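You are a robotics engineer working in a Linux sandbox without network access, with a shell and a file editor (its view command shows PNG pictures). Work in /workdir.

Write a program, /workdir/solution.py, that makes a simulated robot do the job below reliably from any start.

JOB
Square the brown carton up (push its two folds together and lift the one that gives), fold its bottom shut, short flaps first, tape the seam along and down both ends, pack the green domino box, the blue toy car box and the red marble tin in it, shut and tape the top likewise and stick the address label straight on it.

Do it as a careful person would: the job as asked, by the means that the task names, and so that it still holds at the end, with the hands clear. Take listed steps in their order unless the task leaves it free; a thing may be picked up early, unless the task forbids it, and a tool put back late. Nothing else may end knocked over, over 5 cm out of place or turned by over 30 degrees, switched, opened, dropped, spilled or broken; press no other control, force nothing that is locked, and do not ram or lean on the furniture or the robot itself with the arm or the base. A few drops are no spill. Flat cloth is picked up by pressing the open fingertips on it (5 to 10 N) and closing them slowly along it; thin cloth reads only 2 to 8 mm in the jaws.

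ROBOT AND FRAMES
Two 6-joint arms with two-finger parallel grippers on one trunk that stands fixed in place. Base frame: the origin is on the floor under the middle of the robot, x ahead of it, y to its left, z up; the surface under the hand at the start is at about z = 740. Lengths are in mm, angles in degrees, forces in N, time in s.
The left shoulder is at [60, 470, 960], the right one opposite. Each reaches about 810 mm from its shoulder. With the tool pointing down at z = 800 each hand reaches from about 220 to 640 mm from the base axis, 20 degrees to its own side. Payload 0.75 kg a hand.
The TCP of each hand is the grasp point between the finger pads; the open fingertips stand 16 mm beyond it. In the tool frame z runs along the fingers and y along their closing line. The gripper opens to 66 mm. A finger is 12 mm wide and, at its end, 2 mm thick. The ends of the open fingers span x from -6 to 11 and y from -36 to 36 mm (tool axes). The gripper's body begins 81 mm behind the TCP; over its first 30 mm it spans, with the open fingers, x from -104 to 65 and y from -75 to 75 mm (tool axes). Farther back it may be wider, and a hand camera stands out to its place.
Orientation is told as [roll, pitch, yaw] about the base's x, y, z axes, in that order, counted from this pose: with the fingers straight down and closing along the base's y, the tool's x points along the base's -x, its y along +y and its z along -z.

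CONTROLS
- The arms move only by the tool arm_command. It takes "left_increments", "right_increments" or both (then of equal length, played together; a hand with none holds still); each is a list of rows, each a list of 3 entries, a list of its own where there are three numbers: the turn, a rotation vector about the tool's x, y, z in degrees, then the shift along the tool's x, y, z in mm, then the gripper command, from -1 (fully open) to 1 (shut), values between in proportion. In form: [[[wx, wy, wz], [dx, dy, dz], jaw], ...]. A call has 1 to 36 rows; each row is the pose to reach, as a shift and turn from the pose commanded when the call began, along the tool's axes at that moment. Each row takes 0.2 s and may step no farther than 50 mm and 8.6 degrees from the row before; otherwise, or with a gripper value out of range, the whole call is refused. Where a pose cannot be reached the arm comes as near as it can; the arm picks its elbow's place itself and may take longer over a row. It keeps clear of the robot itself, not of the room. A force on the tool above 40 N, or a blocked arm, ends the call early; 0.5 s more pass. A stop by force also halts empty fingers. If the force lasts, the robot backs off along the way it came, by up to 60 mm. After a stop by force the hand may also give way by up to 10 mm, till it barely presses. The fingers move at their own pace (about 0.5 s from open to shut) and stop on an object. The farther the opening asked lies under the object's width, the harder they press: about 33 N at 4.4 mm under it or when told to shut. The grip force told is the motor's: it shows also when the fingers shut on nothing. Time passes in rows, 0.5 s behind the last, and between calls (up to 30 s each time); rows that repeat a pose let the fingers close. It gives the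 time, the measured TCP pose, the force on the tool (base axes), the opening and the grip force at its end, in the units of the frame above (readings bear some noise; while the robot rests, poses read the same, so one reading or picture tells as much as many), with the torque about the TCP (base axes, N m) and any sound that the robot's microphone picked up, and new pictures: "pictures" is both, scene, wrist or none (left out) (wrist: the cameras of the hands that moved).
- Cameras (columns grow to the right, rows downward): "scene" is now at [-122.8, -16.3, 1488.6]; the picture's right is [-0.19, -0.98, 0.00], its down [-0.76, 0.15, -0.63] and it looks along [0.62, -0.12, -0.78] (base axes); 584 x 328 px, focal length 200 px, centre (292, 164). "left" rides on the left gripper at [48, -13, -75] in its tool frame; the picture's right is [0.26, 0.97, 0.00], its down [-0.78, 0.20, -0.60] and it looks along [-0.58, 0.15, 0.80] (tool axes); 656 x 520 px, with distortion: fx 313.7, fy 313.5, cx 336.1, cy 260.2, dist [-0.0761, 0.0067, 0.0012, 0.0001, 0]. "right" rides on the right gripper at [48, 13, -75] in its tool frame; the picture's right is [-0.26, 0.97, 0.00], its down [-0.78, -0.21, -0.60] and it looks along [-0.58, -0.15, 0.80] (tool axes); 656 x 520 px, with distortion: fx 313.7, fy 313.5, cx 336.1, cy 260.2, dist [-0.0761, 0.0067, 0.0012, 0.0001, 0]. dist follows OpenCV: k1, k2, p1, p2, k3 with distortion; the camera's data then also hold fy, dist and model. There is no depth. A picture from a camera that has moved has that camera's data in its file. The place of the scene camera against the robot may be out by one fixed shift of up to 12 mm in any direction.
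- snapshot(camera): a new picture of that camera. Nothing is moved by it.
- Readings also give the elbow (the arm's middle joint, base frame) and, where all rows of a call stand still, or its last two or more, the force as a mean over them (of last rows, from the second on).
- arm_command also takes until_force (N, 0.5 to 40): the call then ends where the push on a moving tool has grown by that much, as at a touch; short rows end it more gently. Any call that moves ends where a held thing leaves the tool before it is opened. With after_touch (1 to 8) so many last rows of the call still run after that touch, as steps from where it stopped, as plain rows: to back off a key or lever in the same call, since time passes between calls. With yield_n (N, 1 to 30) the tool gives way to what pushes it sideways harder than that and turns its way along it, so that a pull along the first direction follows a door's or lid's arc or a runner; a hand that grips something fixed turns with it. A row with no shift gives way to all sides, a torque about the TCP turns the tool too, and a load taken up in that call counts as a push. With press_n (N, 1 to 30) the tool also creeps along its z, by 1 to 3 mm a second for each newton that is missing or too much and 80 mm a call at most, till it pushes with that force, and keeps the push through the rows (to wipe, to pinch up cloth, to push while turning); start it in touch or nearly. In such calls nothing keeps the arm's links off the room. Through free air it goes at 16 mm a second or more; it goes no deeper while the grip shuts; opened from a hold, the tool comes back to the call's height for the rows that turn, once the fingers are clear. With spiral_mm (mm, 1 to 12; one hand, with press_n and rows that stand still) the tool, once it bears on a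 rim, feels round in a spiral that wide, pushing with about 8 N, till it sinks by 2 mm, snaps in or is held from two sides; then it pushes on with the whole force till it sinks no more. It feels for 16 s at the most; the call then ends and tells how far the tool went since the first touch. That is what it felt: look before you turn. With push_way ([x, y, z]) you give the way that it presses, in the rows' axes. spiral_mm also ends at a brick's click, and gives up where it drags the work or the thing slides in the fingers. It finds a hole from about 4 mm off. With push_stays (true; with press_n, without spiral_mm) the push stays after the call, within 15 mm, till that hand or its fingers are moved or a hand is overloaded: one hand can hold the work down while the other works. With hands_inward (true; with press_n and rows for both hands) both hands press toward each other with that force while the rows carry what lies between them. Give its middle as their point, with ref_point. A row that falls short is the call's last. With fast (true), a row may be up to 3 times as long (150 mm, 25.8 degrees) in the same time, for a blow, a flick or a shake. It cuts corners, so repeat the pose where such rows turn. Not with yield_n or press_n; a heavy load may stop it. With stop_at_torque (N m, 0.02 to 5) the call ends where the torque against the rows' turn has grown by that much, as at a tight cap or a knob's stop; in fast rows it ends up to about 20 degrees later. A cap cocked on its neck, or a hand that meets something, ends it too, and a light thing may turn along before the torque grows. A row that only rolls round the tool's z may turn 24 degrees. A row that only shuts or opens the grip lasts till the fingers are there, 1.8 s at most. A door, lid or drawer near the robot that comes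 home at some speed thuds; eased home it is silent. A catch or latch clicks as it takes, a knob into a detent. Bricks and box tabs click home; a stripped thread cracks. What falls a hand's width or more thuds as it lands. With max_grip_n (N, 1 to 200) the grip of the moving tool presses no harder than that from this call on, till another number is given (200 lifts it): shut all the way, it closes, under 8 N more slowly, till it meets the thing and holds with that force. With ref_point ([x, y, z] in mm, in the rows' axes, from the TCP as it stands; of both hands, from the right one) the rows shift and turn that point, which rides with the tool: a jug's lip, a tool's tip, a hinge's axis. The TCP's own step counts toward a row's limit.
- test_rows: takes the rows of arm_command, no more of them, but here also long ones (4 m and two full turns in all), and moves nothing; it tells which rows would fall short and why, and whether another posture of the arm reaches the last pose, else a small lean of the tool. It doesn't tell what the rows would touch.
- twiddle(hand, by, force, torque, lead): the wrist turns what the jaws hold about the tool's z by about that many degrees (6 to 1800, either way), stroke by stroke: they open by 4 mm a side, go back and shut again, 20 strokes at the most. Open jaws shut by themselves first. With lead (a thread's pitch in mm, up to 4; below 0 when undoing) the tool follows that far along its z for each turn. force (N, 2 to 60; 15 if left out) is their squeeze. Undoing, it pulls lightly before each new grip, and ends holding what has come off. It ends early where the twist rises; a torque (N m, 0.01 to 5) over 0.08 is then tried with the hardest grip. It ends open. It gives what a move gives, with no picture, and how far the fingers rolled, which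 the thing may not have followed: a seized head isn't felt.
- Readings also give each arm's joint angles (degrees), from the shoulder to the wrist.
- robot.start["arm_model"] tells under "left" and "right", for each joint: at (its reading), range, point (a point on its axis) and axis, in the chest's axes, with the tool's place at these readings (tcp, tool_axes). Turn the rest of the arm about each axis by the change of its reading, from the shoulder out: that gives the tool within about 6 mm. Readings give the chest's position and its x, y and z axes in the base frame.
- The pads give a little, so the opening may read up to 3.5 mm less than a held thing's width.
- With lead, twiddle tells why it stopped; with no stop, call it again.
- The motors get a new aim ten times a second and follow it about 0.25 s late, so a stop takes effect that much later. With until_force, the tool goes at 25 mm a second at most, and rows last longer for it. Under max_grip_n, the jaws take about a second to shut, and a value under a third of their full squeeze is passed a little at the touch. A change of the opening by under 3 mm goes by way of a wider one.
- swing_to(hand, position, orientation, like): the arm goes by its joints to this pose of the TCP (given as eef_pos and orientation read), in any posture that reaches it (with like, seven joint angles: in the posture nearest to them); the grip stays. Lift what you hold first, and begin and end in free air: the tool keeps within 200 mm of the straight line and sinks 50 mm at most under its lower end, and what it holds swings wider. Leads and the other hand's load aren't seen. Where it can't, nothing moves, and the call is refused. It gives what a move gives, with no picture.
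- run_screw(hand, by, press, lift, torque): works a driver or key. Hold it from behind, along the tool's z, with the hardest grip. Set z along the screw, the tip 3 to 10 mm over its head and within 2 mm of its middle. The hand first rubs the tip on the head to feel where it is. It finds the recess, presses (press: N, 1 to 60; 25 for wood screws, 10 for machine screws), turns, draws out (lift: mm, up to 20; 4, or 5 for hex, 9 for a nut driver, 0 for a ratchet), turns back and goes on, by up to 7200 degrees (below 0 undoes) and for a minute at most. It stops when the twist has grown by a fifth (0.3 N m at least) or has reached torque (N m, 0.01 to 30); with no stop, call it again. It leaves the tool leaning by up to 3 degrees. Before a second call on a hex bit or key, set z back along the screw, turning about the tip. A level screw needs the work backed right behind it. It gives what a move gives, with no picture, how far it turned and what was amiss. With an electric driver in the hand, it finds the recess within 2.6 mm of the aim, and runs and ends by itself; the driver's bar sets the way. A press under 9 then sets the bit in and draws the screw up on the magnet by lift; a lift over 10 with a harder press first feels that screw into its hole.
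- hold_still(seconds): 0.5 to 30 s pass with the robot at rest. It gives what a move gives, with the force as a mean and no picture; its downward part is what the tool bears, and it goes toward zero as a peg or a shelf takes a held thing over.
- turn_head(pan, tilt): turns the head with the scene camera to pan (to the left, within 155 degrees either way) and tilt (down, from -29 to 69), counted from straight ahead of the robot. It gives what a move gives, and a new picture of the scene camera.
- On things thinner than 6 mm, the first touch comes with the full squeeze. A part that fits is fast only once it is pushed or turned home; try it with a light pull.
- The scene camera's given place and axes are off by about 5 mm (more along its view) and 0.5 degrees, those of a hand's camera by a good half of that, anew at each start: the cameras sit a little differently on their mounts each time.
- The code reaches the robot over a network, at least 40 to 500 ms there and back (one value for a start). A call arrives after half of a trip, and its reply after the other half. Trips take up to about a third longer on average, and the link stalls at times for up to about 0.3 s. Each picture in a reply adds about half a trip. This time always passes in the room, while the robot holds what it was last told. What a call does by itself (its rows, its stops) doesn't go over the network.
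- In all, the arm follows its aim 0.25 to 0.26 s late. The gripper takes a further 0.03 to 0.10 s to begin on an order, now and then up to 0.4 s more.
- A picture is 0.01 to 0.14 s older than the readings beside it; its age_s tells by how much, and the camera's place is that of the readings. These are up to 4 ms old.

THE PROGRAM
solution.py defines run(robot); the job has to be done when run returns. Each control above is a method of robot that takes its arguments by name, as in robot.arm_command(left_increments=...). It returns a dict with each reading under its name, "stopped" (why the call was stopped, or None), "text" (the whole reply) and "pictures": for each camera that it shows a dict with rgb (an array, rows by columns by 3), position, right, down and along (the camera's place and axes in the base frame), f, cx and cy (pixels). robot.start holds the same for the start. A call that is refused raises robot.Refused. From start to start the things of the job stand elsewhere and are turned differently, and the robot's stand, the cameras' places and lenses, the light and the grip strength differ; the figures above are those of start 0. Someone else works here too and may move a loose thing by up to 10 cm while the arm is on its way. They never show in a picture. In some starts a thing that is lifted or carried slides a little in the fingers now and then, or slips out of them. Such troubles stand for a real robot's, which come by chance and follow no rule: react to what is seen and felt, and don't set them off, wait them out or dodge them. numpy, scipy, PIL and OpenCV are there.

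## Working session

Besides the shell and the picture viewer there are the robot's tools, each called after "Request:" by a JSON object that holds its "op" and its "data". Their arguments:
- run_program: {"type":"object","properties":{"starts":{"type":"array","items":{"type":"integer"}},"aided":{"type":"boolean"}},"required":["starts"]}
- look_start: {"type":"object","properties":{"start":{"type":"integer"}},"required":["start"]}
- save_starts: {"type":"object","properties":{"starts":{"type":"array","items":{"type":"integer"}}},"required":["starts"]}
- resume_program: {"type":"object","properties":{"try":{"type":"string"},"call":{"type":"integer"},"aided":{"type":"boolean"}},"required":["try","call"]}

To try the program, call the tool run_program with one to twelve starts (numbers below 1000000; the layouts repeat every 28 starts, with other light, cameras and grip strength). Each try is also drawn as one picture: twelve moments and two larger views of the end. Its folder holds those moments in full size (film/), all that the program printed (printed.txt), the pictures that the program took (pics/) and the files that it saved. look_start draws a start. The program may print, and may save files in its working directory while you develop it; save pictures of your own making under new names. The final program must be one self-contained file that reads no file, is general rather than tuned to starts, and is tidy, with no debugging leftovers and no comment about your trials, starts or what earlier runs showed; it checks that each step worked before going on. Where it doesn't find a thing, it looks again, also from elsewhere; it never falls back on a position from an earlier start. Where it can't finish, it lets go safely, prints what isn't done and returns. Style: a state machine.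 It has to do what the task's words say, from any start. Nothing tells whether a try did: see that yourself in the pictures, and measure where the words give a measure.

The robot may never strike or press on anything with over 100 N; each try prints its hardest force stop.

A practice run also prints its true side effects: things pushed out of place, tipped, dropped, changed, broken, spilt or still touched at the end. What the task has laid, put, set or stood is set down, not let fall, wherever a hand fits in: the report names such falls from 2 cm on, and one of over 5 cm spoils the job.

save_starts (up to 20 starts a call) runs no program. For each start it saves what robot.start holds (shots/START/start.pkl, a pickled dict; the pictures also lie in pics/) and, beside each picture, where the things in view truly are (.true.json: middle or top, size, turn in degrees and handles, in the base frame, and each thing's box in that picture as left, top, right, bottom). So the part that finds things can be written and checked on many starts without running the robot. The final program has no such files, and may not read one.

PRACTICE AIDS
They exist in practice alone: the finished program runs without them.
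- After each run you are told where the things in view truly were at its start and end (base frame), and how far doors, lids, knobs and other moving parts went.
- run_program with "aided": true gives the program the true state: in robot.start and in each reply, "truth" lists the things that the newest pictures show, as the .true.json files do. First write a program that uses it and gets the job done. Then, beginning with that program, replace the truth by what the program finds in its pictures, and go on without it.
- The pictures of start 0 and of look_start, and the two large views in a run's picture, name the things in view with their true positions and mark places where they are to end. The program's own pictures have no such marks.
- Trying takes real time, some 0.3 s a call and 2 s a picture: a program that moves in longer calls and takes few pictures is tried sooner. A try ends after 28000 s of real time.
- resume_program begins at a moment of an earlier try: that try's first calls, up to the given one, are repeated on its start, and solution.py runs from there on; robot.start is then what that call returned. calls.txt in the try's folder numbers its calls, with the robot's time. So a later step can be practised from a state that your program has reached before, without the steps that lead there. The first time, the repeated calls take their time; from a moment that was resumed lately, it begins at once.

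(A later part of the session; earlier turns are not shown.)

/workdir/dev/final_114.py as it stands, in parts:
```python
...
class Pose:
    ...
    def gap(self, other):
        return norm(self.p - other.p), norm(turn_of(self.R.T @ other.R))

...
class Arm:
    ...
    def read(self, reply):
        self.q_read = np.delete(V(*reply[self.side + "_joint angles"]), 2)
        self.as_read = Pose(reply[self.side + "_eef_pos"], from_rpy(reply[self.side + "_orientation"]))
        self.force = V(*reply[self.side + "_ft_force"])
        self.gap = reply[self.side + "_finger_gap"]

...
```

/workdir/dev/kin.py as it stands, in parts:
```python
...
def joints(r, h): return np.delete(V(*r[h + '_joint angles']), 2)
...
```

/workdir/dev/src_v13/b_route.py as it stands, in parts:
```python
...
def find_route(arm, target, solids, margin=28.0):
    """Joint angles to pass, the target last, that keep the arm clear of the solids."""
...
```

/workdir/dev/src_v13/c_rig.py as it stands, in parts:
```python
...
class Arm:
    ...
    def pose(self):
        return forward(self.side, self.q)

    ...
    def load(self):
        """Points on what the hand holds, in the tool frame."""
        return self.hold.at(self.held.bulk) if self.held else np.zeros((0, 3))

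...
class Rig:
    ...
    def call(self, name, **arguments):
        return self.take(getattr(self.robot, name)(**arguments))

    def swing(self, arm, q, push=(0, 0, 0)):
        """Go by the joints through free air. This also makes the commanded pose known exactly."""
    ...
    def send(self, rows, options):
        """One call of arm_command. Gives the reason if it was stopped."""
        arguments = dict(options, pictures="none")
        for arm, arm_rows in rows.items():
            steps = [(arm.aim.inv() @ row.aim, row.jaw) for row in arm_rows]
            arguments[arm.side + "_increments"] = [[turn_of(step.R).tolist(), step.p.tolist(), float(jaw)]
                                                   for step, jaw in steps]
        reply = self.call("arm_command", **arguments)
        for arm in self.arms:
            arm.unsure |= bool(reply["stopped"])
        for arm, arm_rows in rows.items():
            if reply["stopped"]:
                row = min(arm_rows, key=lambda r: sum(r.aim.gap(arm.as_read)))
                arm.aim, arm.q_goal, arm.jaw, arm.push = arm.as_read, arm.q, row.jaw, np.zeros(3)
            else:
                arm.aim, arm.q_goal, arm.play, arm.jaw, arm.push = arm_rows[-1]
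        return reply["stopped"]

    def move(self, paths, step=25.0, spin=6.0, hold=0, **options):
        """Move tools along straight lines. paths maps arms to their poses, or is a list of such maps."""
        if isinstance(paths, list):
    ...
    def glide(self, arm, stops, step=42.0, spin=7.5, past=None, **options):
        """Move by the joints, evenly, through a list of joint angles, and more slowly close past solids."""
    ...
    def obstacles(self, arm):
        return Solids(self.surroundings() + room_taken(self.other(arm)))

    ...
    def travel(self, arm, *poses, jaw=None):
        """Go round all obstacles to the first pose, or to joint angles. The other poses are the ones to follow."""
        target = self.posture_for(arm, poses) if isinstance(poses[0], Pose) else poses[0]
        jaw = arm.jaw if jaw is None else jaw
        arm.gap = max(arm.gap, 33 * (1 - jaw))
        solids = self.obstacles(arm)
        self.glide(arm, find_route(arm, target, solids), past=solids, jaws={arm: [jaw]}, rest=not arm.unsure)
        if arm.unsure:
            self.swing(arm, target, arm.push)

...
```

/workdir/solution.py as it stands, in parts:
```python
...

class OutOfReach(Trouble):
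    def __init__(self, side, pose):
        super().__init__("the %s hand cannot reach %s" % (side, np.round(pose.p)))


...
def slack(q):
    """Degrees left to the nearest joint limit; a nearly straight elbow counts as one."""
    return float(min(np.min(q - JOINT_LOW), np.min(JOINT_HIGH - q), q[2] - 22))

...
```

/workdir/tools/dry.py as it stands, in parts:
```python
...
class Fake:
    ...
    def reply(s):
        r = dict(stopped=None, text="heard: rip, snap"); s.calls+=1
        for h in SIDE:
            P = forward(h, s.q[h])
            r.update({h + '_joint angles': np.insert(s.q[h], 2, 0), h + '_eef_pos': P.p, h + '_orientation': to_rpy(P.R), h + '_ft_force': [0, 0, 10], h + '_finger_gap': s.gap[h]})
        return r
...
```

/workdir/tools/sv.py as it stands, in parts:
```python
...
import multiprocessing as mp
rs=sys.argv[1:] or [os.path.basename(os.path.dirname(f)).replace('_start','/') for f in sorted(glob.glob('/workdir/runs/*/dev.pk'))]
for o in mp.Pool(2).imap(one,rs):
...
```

View /workdir/runs/114_start2000/film.png

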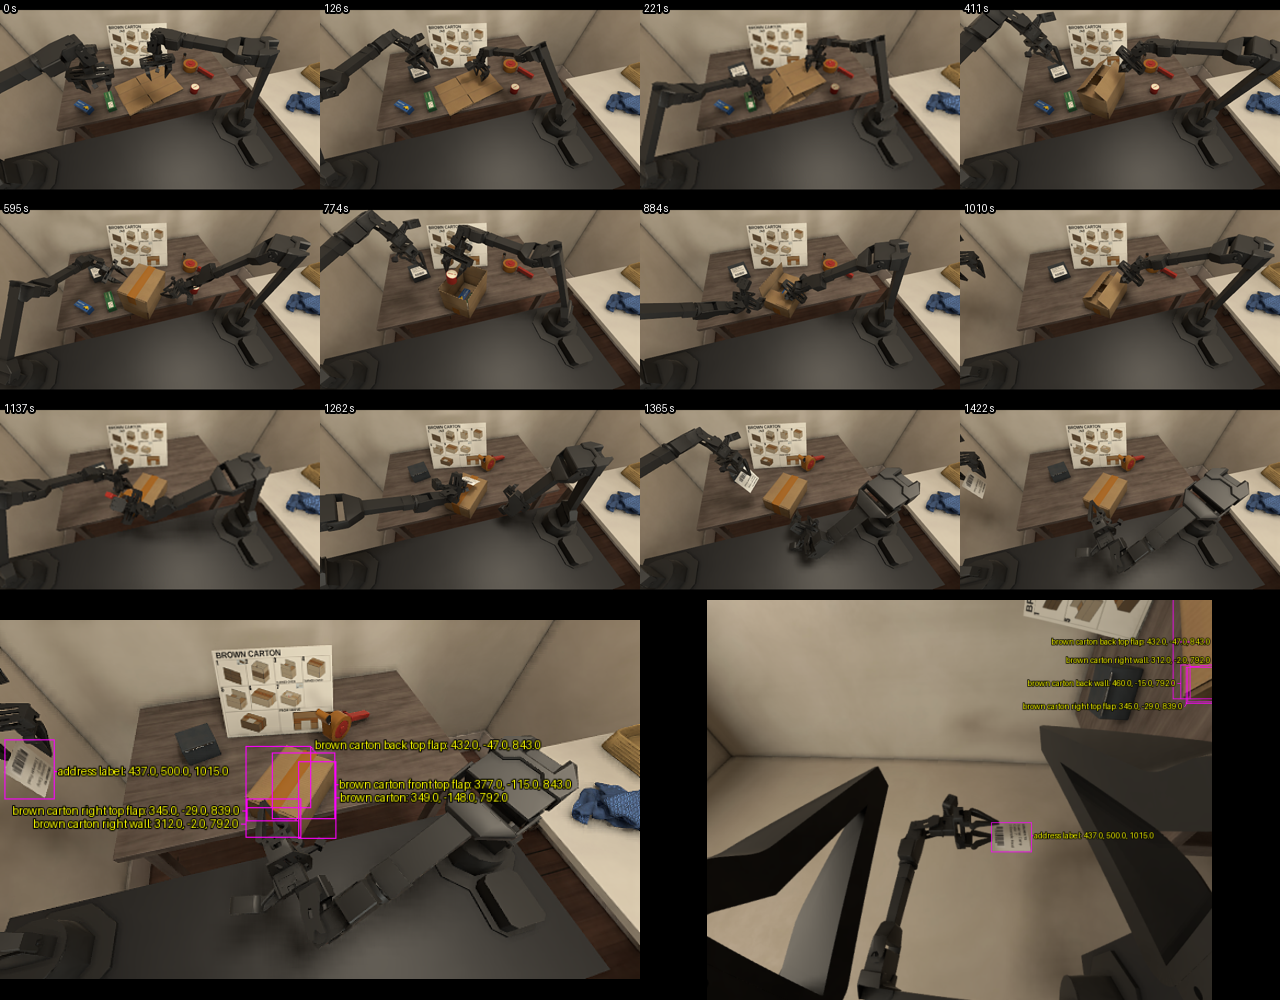

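```bash
cd /workdir; sed -n 478,536p runs/114_start2000/calls.txt | tr '\n' ';'; echo; cat tools/mk; ls dev/*.py | head -40; cat dev/devhook.py 2>/dev/null | head -80; grep -rhi "fell short\|falls short\|as near\|short of" runs/*/printed.txt | cut -c1-260 | sort | uniq -c | sort -rn | head -12
```

```text
478 1078.0 s arm_command;479 1078.2 s snapshot;480 1078.5 s snapshot;481 1081.3 s arm_command;482 1082.4 s arm_command;483 1084.0 s arm_command;484 1085.7 s arm_command;485 1087.0 s arm_command;486 1088.3 s arm_command;487 1090.5 s arm_command;488 1091.8 s arm_command;489 1092.7 s arm_command;490 1093.6 s arm_command;491 1096.4 s arm_command;492 1098.1 s arm_command;493 1101.0 s arm_command;494 1104.2 s arm_command;495 1105.6 s arm_command;496 1107.0 s arm_command;497 1109.8 s arm_command;498 1111.1 s arm_command;499 1116.8 s arm_command;500 1121.7 s arm_command;501 1125.5 s arm_command;502 1127.1 s arm_command;503 1128.6 s arm_command;504 1130.1 s arm_command;505 1131.3 s arm_command;506 1132.8 s arm_command;507 1135.0 s arm_command;508 1137.3 s arm_command;509 1139.6 s arm_command;510 1141.9 s arm_command;511 1143.5 s arm_command;512 1145.0 s arm_command;513 1146.6 s arm_command;514 1147.7 s arm_command;515 1149.6 s arm_command;516 1151.7 s arm_command;517 1154.1 s arm_command;518 1156.4 s arm_command;519 1158.2 s arm_command;520 1159.3 s arm_command;521 1160.8 s arm_command;522 1168.8 s arm_command;523 1169.7 s arm_command;524 1171.2 s arm_command;525 1172.8 s arm_command;526 1174.3 s arm_command;527 1176.3 s arm_command;528 1178.0 s arm_command;529 1179.9 s arm_command;530 1182.7 s arm_command;531 1186.8 s arm_command;532 1187.0 s snapshot;533 1187.4 s snapshot;534 1187.7 s snapshot;535 1190.1 s arm_command;536 1190.3 s snapshot;
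#!/usr/bin/env python3
# mk [stop=a,b] [x=extra.py] [run:call ...]: build a dev solution;  mk final: the plain one
import sys, glob, pickle, zlib, base64, time, py_compile
src = ''.join(open(f).read() for f in sorted(glob.glob('/workdir/src/[a-y]_*.py')))
if sys.argv[1:] != ['final']:
    src += open('/workdir/dev/hx.py').read()
    for a in sys.argv[1:]:
        if a.startswith('stop='): src += '\nSTOP = %r\n' % a[5:].split(',')
        elif a.startswith('x='): src += open('/workdir/dev/' + a[2:]).read()
        else:
            r, c = a.split(':'); d = glob.glob('/workdir/runs/%s*' % r.replace('/', '_start'))[0] if '/' not in r else '/workdir/runs/' + r.replace('/', '_start')
            print(d.split('/')[-1], c)
            src += '\nRESUME.append(%r)\n' % base64.b64encode(zlib.compress(pickle.load(open(d + '/dev.pk', 'rb'))['hist'][int(c)]))
open('/workdir/solution.py', 'w').write(src); py_compile.compile('/workdir/solution.py', doraise=True); print('built', time.strftime('%T'))
dev/devlib.py
dev/e1.py
dev/e10.py
dev/e11.py
dev/e12.py
dev/e13.py
dev/e14.py
dev/e15.py
dev/e16.py
dev/e17.py
dev/e18.py
dev/e19.py
dev/e2.py
dev/e20.py
dev/e21.py
dev/e22.py
dev/e23.py
dev/e24.py
dev/e25.py
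dev/e26.py
dev/e27.py
dev/e28.py
dev/e29.py
dev/e3.py
dev/e30.py
dev/e31.py
dev/e32.py
dev/e33.py
dev/e34.py
dev/e35.py
dev/e36.py
dev/e37.py
dev/e38.py
dev/e39.py
dev/e4.py
dev/e40.py
dev/e5.py
dev/e6.py
dev/e7.py
dev/e8.py
```

```bash
cd /workdir; awk '/def put_back/{f=1} f{print; n++} n>75{exit}' src/g_bench.py; grep -n "unsure" src/*.py; ls runs/114_start2000/film; ls runs/113_start161 runs/110* | head -30
```

```text
    def put_back(self, arm):
        self.set_down(arm, self.taken_at)
        self.rise(arm, 80)

    def back_off(self):
        """Stop pushing, put down what is held, and get the hands clear."""
        for arm in self.arms:
            if arm.has_lost:
                arm.held.pose, arm.held.has_fallen, arm.held = None, True, None
            if clearance(arm, arm.q, self.obstacles(arm)) < 25:
                if not arm.held and arm.gap < 30:
                    self.grip({arm: jaw_for(min(arm.gap + 20, 36))})
                away = arm.goal.shifted(0, 0, -25)
                self.move({arm: [within_reach(arm.side, away + z * UP) for z in (5, 60)]}, step=10, push={arm: NO_PUSH})
        for arm in self.arms:
            if arm.held:
                self.put_back(arm)
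        self.park()
src/c_rig.py:26:        self.unsure = True              # whether that pose is in doubt, as at first and after a stop
src/c_rig.py:137:        arm.aim, arm.q_goal, arm.unsure = aim, np.array(q), bool(reply["stopped"])
src/c_rig.py:198:            arm.unsure |= bool(reply["stopped"])
src/c_rig.py:274:        self.glide(arm, find_route(arm, target, solids), past=solids, jaws={arm: [jaw]}, rest=not arm.unsure)
src/c_rig.py:275:        if arm.unsure:
00_0s.png
01_126s.png
02_221s.png
03_411s.png
04_595s.png
05_774s.png
06_884s.png
07_1010s.png
08_1137s.png
09_1262s.png
10_1365s.png
11_1422s.png
runs/113_start161:
calls.txt
dev.pk
film
film.png
pics
printed.txt
solution.pyls: cannot access 'runs/110*': No such file or directory
```

```bash
cd /workdir; cat dev/hx.py | head -70; awk '/def set_down/{f=1} /def put_back/{f=0} f' src/g_bench.py; python3 - <<'E'
import pickle
d=pickle.load(open('runs/113_start161/dev.pk','rb'))
for k,v in d.items():
    print(k,type(v),len(v))
E
```

```text
# ---- dev harness
import pickle, base64, zlib, sys, traceback, io, types, time as _time
np.set_printoptions(precision=1, suppress=True, linewidth=200)
KNOWN = ('clock', 'left_', 'right_', 'chest', 'head pan', 'left joints', 'right joints', 'truth', 'stops so far')
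DEV = dict(calls=0, clock=0.0, state='', job=None); TRACE = []; HIST = {}; SEEN = {}; PICS = {}; FITS = []
STATES = [n for n in '''calibrate survey inspect make_room loosen square stand_up fold_bottom_ends fold_sides hold_shut fetch_gun tape check_tape
 turn_over pack check_packed close_gap fold_top shift right_gun stick_label check_label recover'''.split() if hasattr(Job, n)]
class _P(pickle.Pickler):
    def persistent_id(self, o):
        if isinstance(o, (type, types.FunctionType)) and globals().get(o.__name__) is o and o.__module__ == Job.__module__: return o.__name__
class _U(pickle.Unpickler):
    def persistent_load(self, n): return globals()[n]
def dumps(o): f = io.BytesIO(); _P(f).dump(o); return f.getvalue()
def loads(b): return _U(io.BytesIO(b)).load()
def caller():
    f = sys._getframe(2); out = []
    while f:
        if f.f_code.co_name in STATES: return '%s:%d %s' % (f.f_code.co_name, f.f_lineno, '>'.join(out[::-1][:2]))
        out.append(f.f_code.co_name); f = f.f_back
    return ''
def log(*a): print('#%d t%.0f' % (DEV['calls'], DEV['clock']), *a)
_call = Rig.call
def call(self, name, **k):
    r = _call(self, name, **k); DEV['calls'] += 1; DEV['clock'] = r.get('clock', DEV['clock']); where = caller()
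    SEEN.update({t['name']: t for t in r.get('truth', [])})
    extra = [l for l in r.get('text', '').split('\n') if l and l != 'taken' and not l.startswith(KNOWN)]
    if extra and not all(e.startswith('heard: rip') for e in extra): log('   !', where, ' | '.join(extra)[:170])
    TRACE.append(dict(n=DEV['calls'], t=DEV['clock'], name=name, where=where, truth=r.get('truth'), extra=extra,
                      arms={a.side: dict(q=a.q, goal=a.q_goal, play=a.play, trim=a.trim, push=a.push, force=a.force, gap=a.gap, jaw=a.jaw, held=a.held and a.held.name) for a in self.arms},
                      things={t.name: (t.pose.p, t.pose.R, t.angles.copy()) for t in self.things if t.pose}))
    return r
Rig.call = call
_send = Rig.send
def send(self, rows, options):
    stop = _send(self, rows, options)
    for a in rows: TRACE[-1]['arms'][a.side].update(play=[r.play for r in rows[a] if r.play.any()][-1:], goal=rows[a][-1].q, push=rows[a][-1].push, jaw=rows[a][-1].jaw)
    return stop
Rig.send = send
_picture = Rig.picture
def picture(self, arm=None):
    c = _picture(self, arm); c.n = DEV['calls']
    PICS[c.n] = dict(name=arm.side if arm else 'scene', p=c.pose.p, R=c.pose.R, hands=c.hands, table=c.table_colour, where=caller()); return c
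Rig.picture = picture
_fit = fit
def fit(thing, cameras, spread, others=(), coarsest=16):
    before = dumps(thing); P, A = thing.pose, thing.angles; m = _fit(thing, cameras, spread, others, coarsest); by = sys._getframe(1).f_code.co_name.replace('<genexpr>', 'has_moved').replace('confirm_best', 'confirm')
    if by != 'search' and coarsest:
        FITS.append(dict(n=DEV['calls'], by=by, thing=before, after=dumps(thing), pics=[getattr(c, 'n', 0) for c in cameras], spread=spread, others=others, coarsest=coarsest, match=tuple(m)))
        D = P.inv() @ thing.pose
        log('  ', by, thing.name, 'q%.2f s%.2f' % m, 'd', D.p.round().astype(int), turn_of(D.R).round().astype(int), *([thing.angles.round().astype(int)] if len(A) else []), *error(thing))
    return m
def error(thing):
    name = {'tape gun': 'red tape gun', 'label': 'address label', 'domino box': 'green domino box', 'toy car box': 'blue toy car box', 'marble tin': 'red marble tin'}.get(thing.name)
    t = {t['name']: t for t in TRACE[-1]['truth'] or []}.get(name)
    return ['err', (thing.pose.local(t['centre']) - V(0, 0, {'tape gun': 29, 'label': 75}.get(thing.name, thing.points[:, 2].max() / 2))).round().astype(int)] if t else []
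_share = Camera.share
def share(self, colour, points):
    r = _share(self, colour, points)
    if sys._getframe(1).f_code.co_name in ('check_packed',): SHARES.append('%s %.3f/%.1f' % (colour, *r))
    return r
Camera.share = share; SHARES = []
_warmth = Camera.warmth
def warmth(self, points):
    r = _warmth(self, points)
    if len(points) > 10: SHARES[-1] = '%.1f' % (SHARES[-1] - r)
    else: SHARES.append(r)
    return r
Camera.warmth = warmth
def goods_truth():
    def set_down(self, arm, q):
        self.travel(arm, raised(arm.side, q, 70))
        self.rise(arm, -56)
        self.settle(arm)
        self.rise(arm, -15, step=3, push={arm: NO_PUSH})
        self.let_go(arm)

hist <class 'dict'> 41
trace <class 'list'> 495
pics <class 'dict'> 114
fits <class 'list'> 63
base <class 'dict'> 2
```

```bash
cd /workdir; cat > /tmp/g.py <<'E'
import pickle,glob,sys,re,collections
import numpy as np
src=open('/workdir/dev/final_114.py').read(); G={}; exec(src,G)
forward=G['forward']
rows=[]; ex=collections.Counter()
fs=sorted(glob.glob('/workdir/runs/*/dev.pk'))[-70:]
for f in fs:
    try: d=pickle.load(open(f,'rb'))
    except Exception as e: continue
    for t in d['trace']:
        for e in t['extra']: ex[re.sub(r'[-\d.]+','N',e)[:150]]+=1
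        if t['name']!='arm_command' or any('stopped' in e for e in t['extra']): continue
        for s,a in t['arms'].items():
            g=forward(s,a['q']).gap(forward(s,a['goal']))
            rows.append((g[0],g[1],f.split('/')[-2],t['n'],s,t['where'],np.round(a['force']),np.round(a['push']),a['held']))
print(len(fs),fs[0],len(rows))
rows.sort(key=lambda r:-r[0])
for r in rows[:14]: print('%.0f %.1f'%r[:2],*r[2:])
tr=[r for r in rows if 'travel' in r[5] or 'view' in r[5] or 'park' in r[5]]
print('travel',len(tr),np.percentile([r[0] for r in tr],[50,90,99,99.9]),np.percentile([r[1] for r in tr],[50,90,99,99.9]))
for r in tr[:14]: print('%.0f %.1f'%r[:2],*r[2:])
print('all',np.percentile([r[0] for r in rows],[50,90,99,99.9]),np.percentile([r[1] for r in rows],[50,90,99,99.9,100]))
for k,v in ex.most_common(40):
    if not k.startswith('heard'): print(v,k)
E
timeout 100 python3 /tmp/g.py
```

```text
70 /workdir/runs/087_start65/dev.pk 43454
509 55.9 099_start10 308 right right_gun:1897 pick_up>locate [ 1. -2.  1.] [0. 0. 0.] None
504 55.6 099_start10 305 right right_gun:1897 pick_up>locate [ 2. -4. -0.] [0. 0. 0.] None
503 55.6 099_start10 307 right right_gun:1897 pick_up>locate [ 1. -2.  0.] [0. 0. 0.] None
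455 57.4 099_start10 300 right right_gun:1897 pick_up>locate [ 3. -5.  2.] [0. 0. 0.] None
455 57.4 099_start10 302 right right_gun:1897 pick_up>locate [ 3. -5.  2.] [0. 0. 0.] None
448 38.6 099_start10 294 right right_gun:1897 pick_up>rise [-5.  5. -1.] [0. 0. 0.] None
447 68.9 099_start10 295 right right_gun:1897 pick_up>locate [-5.  5. -2.] [0. 0. 0.] None
446 68.8 099_start10 297 right right_gun:1897 pick_up>locate [-6.  3. -0.] [0. 0. 0.] None
445 40.9 099_start10 287 right right_gun:1897 pick_up>settle [-0.  1. -3.] [0. 0. 0.] None
442 41.2 099_start10 284 right right_gun:1897 pick_up>travel [ 6. -4. -1.] [0. 0. 0.] None
437 41.4 099_start10 285 right right_gun:1897 pick_up>glide [ 6. -4. -1.] [0. 0. 0.] None
435 41.0 099_start10 286 right right_gun:1897 pick_up>settle [-1. -1. -4.] [0. 0. 0.] None
428 38.7 099_start10 293 right right_gun:1897 pick_up>grip [ 4. -3. -1.] [0. 0. 0.] None
427 38.7 099_start10 291 right right_gun:1897 pick_up>settle [ 6. -3. -1.] [0. 0. 0.] None
travel 9364 [  1.71902803   3.8125943    7.23209947 169.37046939] [ 0.28110428  0.59456308  1.28604671 30.46610661]
442 41.2 099_start10 284 right right_gun:1897 pick_up>travel [ 6. -4. -1.] [0. 0. 0.] None
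306 46.3 099_start10 275 right hold_shut:1874 locate>view [ 2. -3.  1.] [0. 0. 0.] None
305 46.3 099_start10 268 right hold_shut:2351 locate>view [-0.  2.  0.] [0. 0. 0.] None
241 45.7 099_start10 257 right recover:2174 back_off>park [-3.  4. -1.] [0. 0. 0.] None
236 46.1 099_start10 270 right hold_shut:1874 locate>view [ 1. -1. -0.] [0. 0. 0.] None
219 46.3 099_start10 263 right hold_shut:2351 locate>view [-0. -2. -1.] [0. 0. 0.] None
187 45.3 099_start10 256 right recover:2174 back_off>park [ 0. -0. -0.] [0. 0. 0.] None
171 30.3 099_start10 219 right hold_shut:2351 locate>view [-2.  0. -1.] [0. 0. 0.] None
170 30.1 099_start10 226 right hold_shut:1874 locate>view [-0.  0.  0.] [0. 0. 0.] None
170 30.0 099_start10 207 right recover:2174 back_off>park [-1.  0. -0.] [0. 0. 0.] None
169 45.0 099_start10 248 right right_gun:1897 pick_up>travel [ 2.  1. -0.] [0. 0. 0.] None
168 30.5 099_start10 208 right recover:2174 back_off>park [ 0. -1. -1.] [0. 0. 0.] None
160 46.4 099_start10 235 right right_gun:1897 pick_up>travel [-5.  1.  1.] [0. 0. 0.] None
121 30.4 099_start10 221 right hold_shut:1874 locate>view [ 2. -1. -1.] [0. 0. 0.] None
all [  2.20928471   5.79414256  14.24077944 178.93733603] [ 0.34029771  0.86851135  2.86883669 40.27940131 68.86773267]
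91 stopped in row N (right hand): the held thing left the tool; the commanded pose is now the measured one
58 stopped in row N (left hand): the held thing left the tool; the commanded pose is now the measured one
27 stopped (right hand): the held thing left the tool; the commanded pose is now the measured one
26 stopped (left hand): the held thing left the tool; the commanded pose is now the measured one
19 stopped in row N (right hand): the force on the tool passed its limit at N N (the readings are from after the stop); the commanded pose is now the mea
9 right hand out of reach, approached as far as the arm can: row N (row N: joint N at its end (N is at the shoulder); short by N mm and N degrees)
4 stopped in row N (left hand): the force on the tool passed its limit at N N (the readings are from after the stop); the commanded pose is now the meas
3 right hand out of reach, approached as far as the arm can: row N (row N: the arm would meet the robot's body; short by N mm and N degrees)
```

View /workdir/runs/114_start2000/film/08_1137s.png

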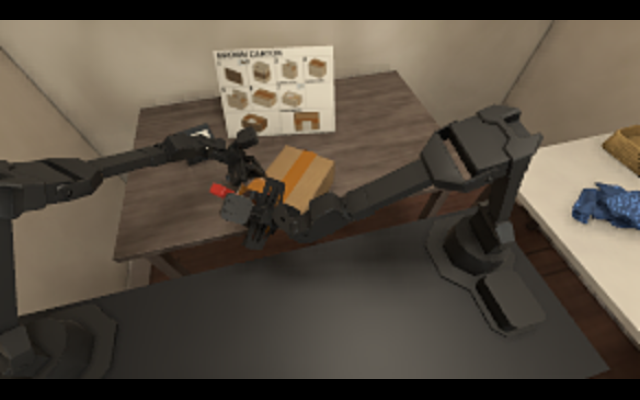

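```bash
cd /workdir; md5sum solution.py dev/final_114.py; cat > /tmp/g2.py <<'E'
import pickle,glob,sys,re,collections
import numpy as np
np.set_printoptions(precision=0,suppress=True,linewidth=200)
src=open('/workdir/dev/final_114.py').read(); G={}; exec(src,G)
forward=G['forward']
rows=[]
for f in sorted(glob.glob('/workdir/runs/*/dev.pk'))[-70:]:
    d=pickle.load(open(f,'rb')); name=f.split('/')[-2]; T=d['trace']; shown=0
    for i,t in enumerate(T):
        if any('out of reach' in e for e in t['extra']) and shown<2:
            shown+=1
            for u in T[i-2:i+2]:
                a=u['arms']['right']
                print(name,u['n'],u['where'],'%.0f %.1f'%tuple(forward('right',a['q']).gap(forward('right',a['goal']))),a['q'],a['goal'],a['held'],[e[:230] for e in u['extra']])
        if name=='099_start10' or t['name']!='arm_command' or any('stopped' in e for e in t['extra']): continue
        for s,a in t['arms'].items():
            g=forward(s,a['q']).gap(forward(s,a['goal']))
            rows.append((g[0],g[1],name,t['n'],s,t['where'],np.round(a['force']),np.round(a['push']),a['held'],np.abs(a['q']-a['goal']).max().round()))
for key in (0,1):
    rows.sort(key=lambda r:-r[key])
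    for r in rows[:8]: print('%.0f %.1f'%r[:2],*r[2:])
    print()
E
timeout 100 python3 /tmp/g2.py
```

```text
a285ec8ed4191a46e698c9e84091fe04  solution.py
a285ec8ed4191a46e698c9e84091fe04  dev/final_114.py
099_start10 191 right_gun:1897 pick_up>locate 2 0.2 [  1.  18.  77.   9.  92. -48.] [  1.  18.  77.   9.  92. -47.] None []
099_start10 192 right_gun:1897 pick_up>locate 2 0.2 [  1.  18.  77.   9.  92. -48.] [  1.  18.  77.   9.  92. -47.] None []
099_start10 193 right_gun:1897 pick_up>travel 75 28.8 [-39.  -2. 174. -36. -58.   9.] [-27.   4. 170. -45. -53.  -2.] None ["right hand out of reach, approached as far as the arm can: row 26 (row 26: the arm would meet the robot's body; short by 5.0 mm and 1.0 degrees)"]
099_start10 194 right_gun:1897 pick_up>travel 76 29.1 [-33.  -1. 172. -41. -56.   4.] [-21.   6. 168. -50. -49.  -7.] None []
099_start10 193 right_gun:1897 pick_up>travel 75 28.8 [-39.  -2. 174. -36. -58.   9.] [-27.   4. 170. -45. -53.  -2.] None ["right hand out of reach, approached as far as the arm can: row 26 (row 26: the arm would meet the robot's body; short by 5.0 mm and 1.0 degrees)"]
099_start10 194 right_gun:1897 pick_up>travel 76 29.1 [-33.  -1. 172. -41. -56.   4.] [-21.   6. 168. -50. -49.  -7.] None []
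099_start10 195 right_gun:1897 pick_up>glide 75 29.1 [-34. -11. 174. -41. -53.   4.] [-21.  -8. 172. -50. -49.  -7.] None ["right hand out of reach, approached as far as the arm can: row 3 (row 3: the arm would meet the robot's body; short by 10.0 mm and 2.0 degrees)"]
099_start10 196 right_gun:1897 pick_up>settle 68 25.5 [-34. -10. 174. -43. -52.   2.] [-21.  -8. 172. -50. -49.  -7.] None []
56 6.1 089_start113 387 left recover:2093 back_off>move [ 0. -1. -3.] [0. 0. 0.] None 5.0
54 5.9 089_start113 386 left recover:2093 back_off>grip [ 0. -1. -4.] [0. 0. 0.] None 5.0
54 5.9 089_start113 385 left recover:2093 back_off>move [-0.  0. -4.] [0. 0. 0.] None 5.0
52 5.6 099_start24 266 right right_gun:1897 pick_up>glide [-14.  -2.  35.] [0. 0. 0.] None 4.0
52 5.1 099_start3 316 right right_gun:1897 pick_up>glide [-15.  -5.  33.] [0. 0. 0.] None 4.0
51 6.1 099_start0 276 right right_gun:1897 pick_up>glide [-18.   1.  35.] [0. 0. 0.] None 5.0
51 5.2 099_start3 308 right right_gun:1897 pick_up>glide [-19.  -3.  35.] [0. 0. 0.] None 5.0
50 5.8 099_start0 285 right right_gun:1897 pick_up>glide [-15.  -1.  33.] [0. 0. 0.] None 5.0

49 6.6 099_start0 236 right right_gun:1897 pick_up>glide [-18.   2.  35.] [0. 0. 0.] None 4.0
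14 6.2 089_start113 388 left recover:2093 back_off>park [ 1. -1.  2.] [0. 0. 0.] None 6.0
56 6.1 089_start113 387 left recover:2093 back_off>move [ 0. -1. -3.] [0. 0. 0.] None 5.0
51 6.1 099_start0 276 right right_gun:1897 pick_up>glide [-18.   1.  35.] [0. 0. 0.] None 5.0
48 6.1 099_start0 263 right right_gun:1897 pick_up>glide [-16.  -1.  34.] [0. 0. 0.] None 4.0
54 5.9 089_start113 386 left recover:2093 back_off>grip [ 0. -1. -4.] [0. 0. 0.] None 5.0
54 5.9 089_start113 385 left recover:2093 back_off>move [-0.  0. -4.] [0. 0. 0.] None 5.0
50 5.8 099_start0 285 right right_gun:1897 pick_up>glide [-15.  -1.  33.] [0. 0. 0.] None 5.0
```

```bash
cd /workdir; cat src/b_route.py; grep -n "LIMITS\|def slack" -A3 src/a_geo.py | head -50; grep -n "after_trouble\|MOST_TRIES" src/*.py; awk '/def inspect/{f=1} f{print; n++} n>62{exit}' src/h_job.py
```

```text
# ---------------------------------------------------------------- finding a free way


def lattice(xs, ys, zs):
    return np.array([(x, y, z) for x in xs for y in ys for z in zs], float)


GRIPPER_BODY = np.vstack([lattice((-18, 18), np.linspace(-78, 78, 5), (-75, -112)),
                          lattice((62,), (-34, 0, 34), (-75, -110)),
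                          lattice((-119, -99, -79, -58), (-21, 0, 21), np.linspace(-88, -155, 5)),
                          lattice((-32, 32), (-32, 32), (-150, -200))])


FINGER = [np.vstack([lattice((-6, 11), (0, 3), (17,)), lattice((-15, 18), (0, 25), (-38,))]),
          lattice((-15, 18), (0, 42), (-40, -75))]


def hand_points(gap):
    """Points on the outside of a hand, in the tool frame. The fingers are wedges."""
    fingers = [lattice((-6 - 0.25 * d, 11 + 0.25 * d), np.array([-1, 1]) * (gap / 2 + 2 + min(0.45 * d, 24)), (16 - d,))
               for d in (0, 22, 44, 66)]
    return np.vstack(fingers + [GRIPPER_BODY])


def arm_parts(side, q, gap):
    """Fingers, limbs and gripper body as convex parts, to blank them out of pictures."""
    elbow, wrist, tool = links(side, q)
    fingers = [tool.at(part * V(1, s, 1) + V(0, s * gap / 2, 0)) for s in (-1, 1) for part in FINGER]
    limbs = [np.vstack([lattice((-42, 42), (-42, 42), (-42, 42)) + end for end in ends])
             for ends in ((SHOULDER[side], elbow), (elbow, wrist))]
    return fingers, limbs, tool.at(GRIPPER_BODY)


class Solids:
    """Convex parts to keep clear of, each given by its corner points."""

    def __init__(self, parts):
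        faces = [np.unique(ConvexHull(part).equations.round(4), axis=0) for part in parts]
        self.faces, self.first = np.vstack(faces), np.cumsum([0] + [len(f) for f in faces[:-1]])

    def distance(self, points):
        """About how far each point is from the nearest part; below zero inside."""
        return np.maximum.reduceat(points @ self.faces[:, :3].T + self.faces[:, 3], self.first, axis=1).min(1)


ORIGIN = Pose((0, 0, 0))
TABLE_TOP, STAND = lattice((0, 2000), (-2000, 2000), (0, TABLE)), lattice((-500, 185), (-800, 800), (0, 833))


def instruction_card(table_edge):
    """The room at the back of the table where the card with the instructions leans."""
    return Pose((table_edge + 405, 0, TABLE), Ry(22)).at(lattice((0, 300), (-395, 110), (0, 320)))


def clearance(arm, q, solids):
    """The least distance from hand, load and forearm to the solids."""
    elbow, wrist, tool = links(arm.side, q)
    outline = tool.at(np.vstack([hand_points(arm.gap), arm.load]))
    return min(solids.distance(outline).min(), solids.distance(np.linspace(elbow, wrist, 6)).min() - 40)


def room_taken(arm):
    """An arm where it stands, as parts for the other one to avoid."""
    elbow, wrist, tool = links(arm.side, arm.q_goal)
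    forearm = Pose(elbow, axes(wrist - elbow, x=UP)).at(lattice((-40, 40), (-40, 40), (-40, FOREARM + 40)))
    return [forearm] + [tool.at(part) for part in (hand_points(arm.gap), arm.load) if len(part)]


def joint_length(a, b):
    return norm((a - b) * V(1, 1, 0.8, 0.4, 0.5, 0.25))


def find_route(arm, target, solids, margin=28.0):
    """Joint angles to pass, the target last, that keep the arm clear of the solids."""
    nodes = [arm.q_goal, target]
    ends = [(forward(arm.side, q), clearance(arm, q, solids)) for q in nodes]

    def free(q):
        tool = forward(arm.side, q)
        needed = min([margin] + [room - 4 + 0.15 * norm(tool.p - pose.p) for pose, room in ends])
        return slack(q) >= 0 and clearance(arm, q, solids) >= needed

    def open_between(a, b):
        steps = np.linspace(a, b, int(joint_length(a, b) / 1.5) + 2)
        return all(free(q) for q in np.random.default_rng(0).permutation(steps))

    random = np.random.default_rng(0)
    shut = set()
    for _ in range(8):
        while True:
            cost = np.array([[0 if (i, j) in shut else joint_length(a, b) + 10 for j, b in enumerate(nodes)]
                             for i, a in enumerate(nodes)])
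            before = shortest_path(cost, indices=0, return_predecessors=True)[1]
            if before[1] < 0:
                break
            way = [1]
            while way[0]:
                way.insert(0, before[way[0]])
            blocked = next(((i, j) for i, j in zip(way, way[1:]) if not open_between(nodes[i], nodes[j])), None)
            if blocked is None:
                return [nodes[i] for i in way[1:]]
            shut |= {blocked, blocked[::-1]}
        for t in np.repeat((0, 0.5, 1), 5):
            q = nodes[0] + t * (target - nodes[0]) + random.normal(V(-6, -14, 0, 0, 0, 0), V(10, 10, 12, 10, 14, 10))
            if free(q):
                nodes.append(q)
    raise Trouble("there is no free way for the %s arm" % arm.side)
232:def slack(q):
233-    """Degrees left to the nearest joint limit; a nearly straight elbow counts as one."""
234-    return float(min(np.min(q - JOINT_LOW), np.min(JOINT_HIGH - q), q[2] - 22))
src/h_job.py:6:MOST_TRIES = {"inspect": 30, "recover": 10, "hold_shut": 8, "fetch_gun": 8, "tape": 8, "check_tape": 8}
src/h_job.py:44:        self.after_trouble = "calibrate"    # the state to go on from after recovering
src/h_job.py:67:        self.after_trouble = "survey"
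src/h_job.py:78:        self.after_trouble = "inspect"
src/y_run.py:8:        return self.after_trouble
src/y_run.py:26:            if self.attempt >= MOST_TRIES.get(state, 5):
    def inspect(self):
        """Look at the carton, and choose the step that it is ready for."""
        self.look_at_carton()
        if self.carton.shape is lying_carton:
            return "stand_up" if self.carton.angles[0] > 82 else "square" if self.carton.angles[0] > 5 else "make_room"
        near, far, right, left = self.carton.angles[1:]
        self.ends_down &= min(near, far) > 30
        if self.ends_down:
            self.carton.angles[1:3], self.doubts[1:3] = 95, (0, 0)
        out_of_reach, self.trouble = isinstance(self.trouble, OutOfReach), None
        if max(np.divide(self.carton.pose.gap(self.place), (24, 6))) > (0.4 if out_of_reach else 1):
            return "shift"
        if self.taped:
            return "turn_over" if self.crease == BOTTOM_UP else "stick_label"
        if self.crease == UPRIGHT and self.to_pack:
            return "pack"
        if self.ends_down and min(right, left) > 28:
            return "check_tape" if min(right, left) > 75 else "hold_shut"
        if self.crease == BOTTOM_UP:
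            return "fold_sides" if self.ends_down else "fold_bottom_ends"
        return "fold_sides" if self.ends_down and right > 28 else "close_gap"

    @property
    def place(self):
        return self.folding_place if self.crease == BOTTOM_UP and not self.ends_down else self.work_place

    def expect(self, pose, *angles):
        self.carton.pose, self.carton.angles = pose, V(*angles)

    def look_at_carton(self):
        """Measure the carton's pose and angles from both sides. Long flaps that were flat may have sprung up."""
        carton = self.carton
        for offset in (V(-80, 230, 330), V(-30, 180, 380), V(-140, 260, 300)):
            for arm in sorted(self.arms, key=lambda arm: norm(arm.tips - carton.middle)):
                self.point_camera(arm, carton.middle, offset * V(1, SIDE[arm.side], 1))
            cameras = [self.picture(arm) for arm in (self.left, self.right, None)]
            guesses = [(carton.angles, on_table(25, 12, *self.doubts))]
            if 90 in carton.angles[3:]:
                flat = V(*carton.angles[:3], 90, 90), on_table(25, 12, 2, 0, 0, 0, 0)
                sprung = np.minimum(carton.angles, (90, 95, 95, 48, 48)), on_table(25, 12, 2, 0, 0, 20, 20)
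                guesses = [flat] if self.taped else [flat, sprung]
            if self.confirm_best(carton, cameras, guesses, coarsest=32):
                return
            carton.yaws = carton.pose.yaw + np.arange(-80, 81, 10)
            self.find(carton)
        raise Trouble("the carton is not as expected")

    def approach(self, stages, jaw):
        """Bring hands to the first of the stages that they are to pass, and see that the carton has stayed put."""
        for arm in stages[0]:
            self.travel(arm, *(stage[arm] for stage in stages), jaw=jaw)
        self.settle(*stages[0])
        self.check_carton()

    def check_carton(self):
        if self.has_moved(self.carton, self.picture(), 16):
            raise Trouble("the carton has been moved")

    # ------------------------------------------------------------ squaring the carton

    def behind_fold(self, tube, angle, away=0, across=0):
        """The left hand against the fold that stays on the table, leaning clear of the rising wall."""
        lean, rise = np.interp(angle, (30, 60, 88), (14, 26, 50)), np.interp(angle, (25, 50, 70), (-3, 7, 14))
```

```bash
cd /workdir; grep -n "^class Trouble" -B1 -A10 src/*.py | head -20; python3 - <<'E'
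import glob,re
def sub(f,a,b):
    p='/workdir/src/'+f; s=open(p).read(); assert s.count(a)==1,(f,a,s.count(a)); open(p,'w').write(s.replace(a,b))
f=[p for p in glob.glob('/workdir/src/*.py') if 'class OutOfReach(' in open(p).read()][0].split('/')[-1]
sub(f,'class OutOfReach(','class Astray(Trouble):\n    """An arm has ended far from where it was sent, though nothing stopped the call."""\n\n\nclass OutOfReach(')
sub('c_rig.py','''        for arm in self.arms:
            arm.unsure |= bool(reply["stopped"])
        for arm, arm_rows in rows.items():
            if reply["stopped"]:
''','''        fell_short = "out of reach" in reply["text"]
        allowed = (20, 3) if fell_short else (70, 10)
        astray = any(max(np.divide(arm.pose.gap(forward(arm.side, rows[arm][-1].q)), allowed)) > 1 for arm in rows)
        for arm in self.arms:
            arm.unsure |= bool(reply["stopped"] or fell_short or astray)
        for arm, arm_rows in rows.items():
            if reply["stopped"] or astray:
''')
sub('c_rig.py','''arm.push = arm_rows[-1]
        return reply["stopped"]
''','''arm.push = arm_rows[-1]
        if astray and not reply["stopped"]:
            raise Astray("a hand has not got to where it was sent")
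        return reply["stopped"]
''')
sub('c_rig.py','''        solids = self.obstacles(arm)
        self.glide(arm, find_route(arm, target, solids), past=solids, jaws={arm: [jaw]}, rest=not arm.unsure)
''','''        solids, push = self.obstacles(arm), arm.push
        try:
            self.glide(arm, find_route(arm, target, solids), past=solids, jaws={arm: [jaw]}, rest=not arm.unsure)
        except Astray:
            print("The %s arm fell short, and goes on by its joints." % arm.side)
            for q in find_route(arm, target, solids):
                self.swing(arm, q, push)
                if arm.unsure:
                    raise
''')
sub('b_route.py','return slack(q) >= 0 and clearance','return slack(q) >= min(slack(arm.q_goal), 0) and clearance')
E
tools/mk final; diff dev/final_114.py solution.py; awk 'length>120' solution.py; python3 -m pyflakes solution.py 2>&1 | head -5
cat > /tmp/t.py <<'E'
import pickle,glob,numpy as np
G={}; exec(open('/workdir/solution.py').read(),G)
st=pickle.load(open(sorted(glob.glob('/workdir/shots/*/start.pkl'))[0],'rb'))
class Fake:
    start=st; Refused=KeyError; log=[]
    def arm_command(s,**k): s.log.append('cmd'); return dict(st,stopped=None,text='right hand out of reach, approached')
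    def swing_to(s,**k): s.log.append('swing'); return dict(st,stopped=None,text='',**{'right_joint angles':k['like']})
r=G['Rig'](Fake()); t=r.right.q+np.array([-30,0,0,0,0,0.]); r.travel(r.right,t); print(Fake.log,r.right.q-t,r.right.unsure)
try: r.move({r.left:r.left.goal+np.array([0,0,40.])})
except G['Trouble'] as e: print(repr(e))
E
python3 /tmp/t.py; cp solution.py dev/final_115.py
```

```text
src/a_geo.py-148-
src/a_geo.py:149:class Trouble(Exception):
src/a_geo.py-150-    """A step that did not work out."""
src/a_geo.py-151-
src/a_geo.py-152-
src/a_geo.py-153-class OutOfReach(Trouble):
src/a_geo.py-154-    def __init__(self, side, pose):
src/a_geo.py-155-        super().__init__("the %s hand cannot reach %s" % (side, np.round(pose.p)))
src/a_geo.py-156-
src/a_geo.py-157-
src/a_geo.py-158-# ---------------------------------------------------------------- arm kinematics
src/a_geo.py-159-
built 19:25:27
152a153,156
> class Astray(Trouble):
>     """An arm has ended far from where it was sent, though nothing stopped the call."""
> 
> 
316c320
<         return slack(q) >= 0 and clearance(arm, q, solids) >= needed
---
>         return slack(q) >= min(slack(arm.q_goal), 0) and clearance(arm, q, solids) >= needed
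538a543,545
>         fell_short = "out of reach" in reply["text"]
>         allowed = (20, 3) if fell_short else (70, 10)
>         astray = any(max(np.divide(arm.pose.gap(forward(arm.side, rows[arm][-1].q)), allowed)) > 1 for arm in rows)
540c547
<             arm.unsure |= bool(reply["stopped"])
---
>             arm.unsure |= bool(reply["stopped"] or fell_short or astray)
542c549
<             if reply["stopped"]:
---
>             if reply["stopped"] or astray:
546a554,555
>         if astray and not reply["stopped"]:
>             raise Astray("a hand has not got to where it was sent")
615,616c624,632
<         solids = self.obstacles(arm)
<         self.glide(arm, find_route(arm, target, solids), past=solids, jaws={arm: [jaw]}, rest=not arm.unsure)
---
>         solids, push = self.obstacles(arm), arm.push
>         try:
>             self.glide(arm, find_route(arm, target, solids), past=solids, jaws={arm: [jaw]}, rest=not arm.unsure)
>         except Astray:
>             print("The %s arm fell short, and goes on by its joints." % arm.side)
>             for q in find_route(arm, target, solids):
>                 self.swing(arm, q, push)
>                 if arm.unsure:
>                     raise
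python3.13: No module named pyflakes
The right arm fell short, and goes on by its joints.
['cmd', 'swing'] [0. 0. 0. 0. 0. 0.] False
Astray('a hand has not got to where it was sent')
```

```bash
cd /workdir; md5sum solution.py dev/final_114.py dev/final_115.py; ls -d runs/11[4-9]* | tr '\n' ' '
```

```text
62cc4fef0e849eadac4288f919f2d3ae  solution.py
a285ec8ed4191a46e698c9e84091fe04  dev/final_114.py
62cc4fef0e849eadac4288f919f2d3ae  dev/final_115.py
runs/114_start1082 runs/114_start2000 runs/114_start2001 runs/114_start2002 runs/114_start2003 runs/114_start2004 runs/114_start2005 runs/114_start2006 runs/114_start2007 runs/114_start2008 runs/114_start2009 runs/114_start2010 
```

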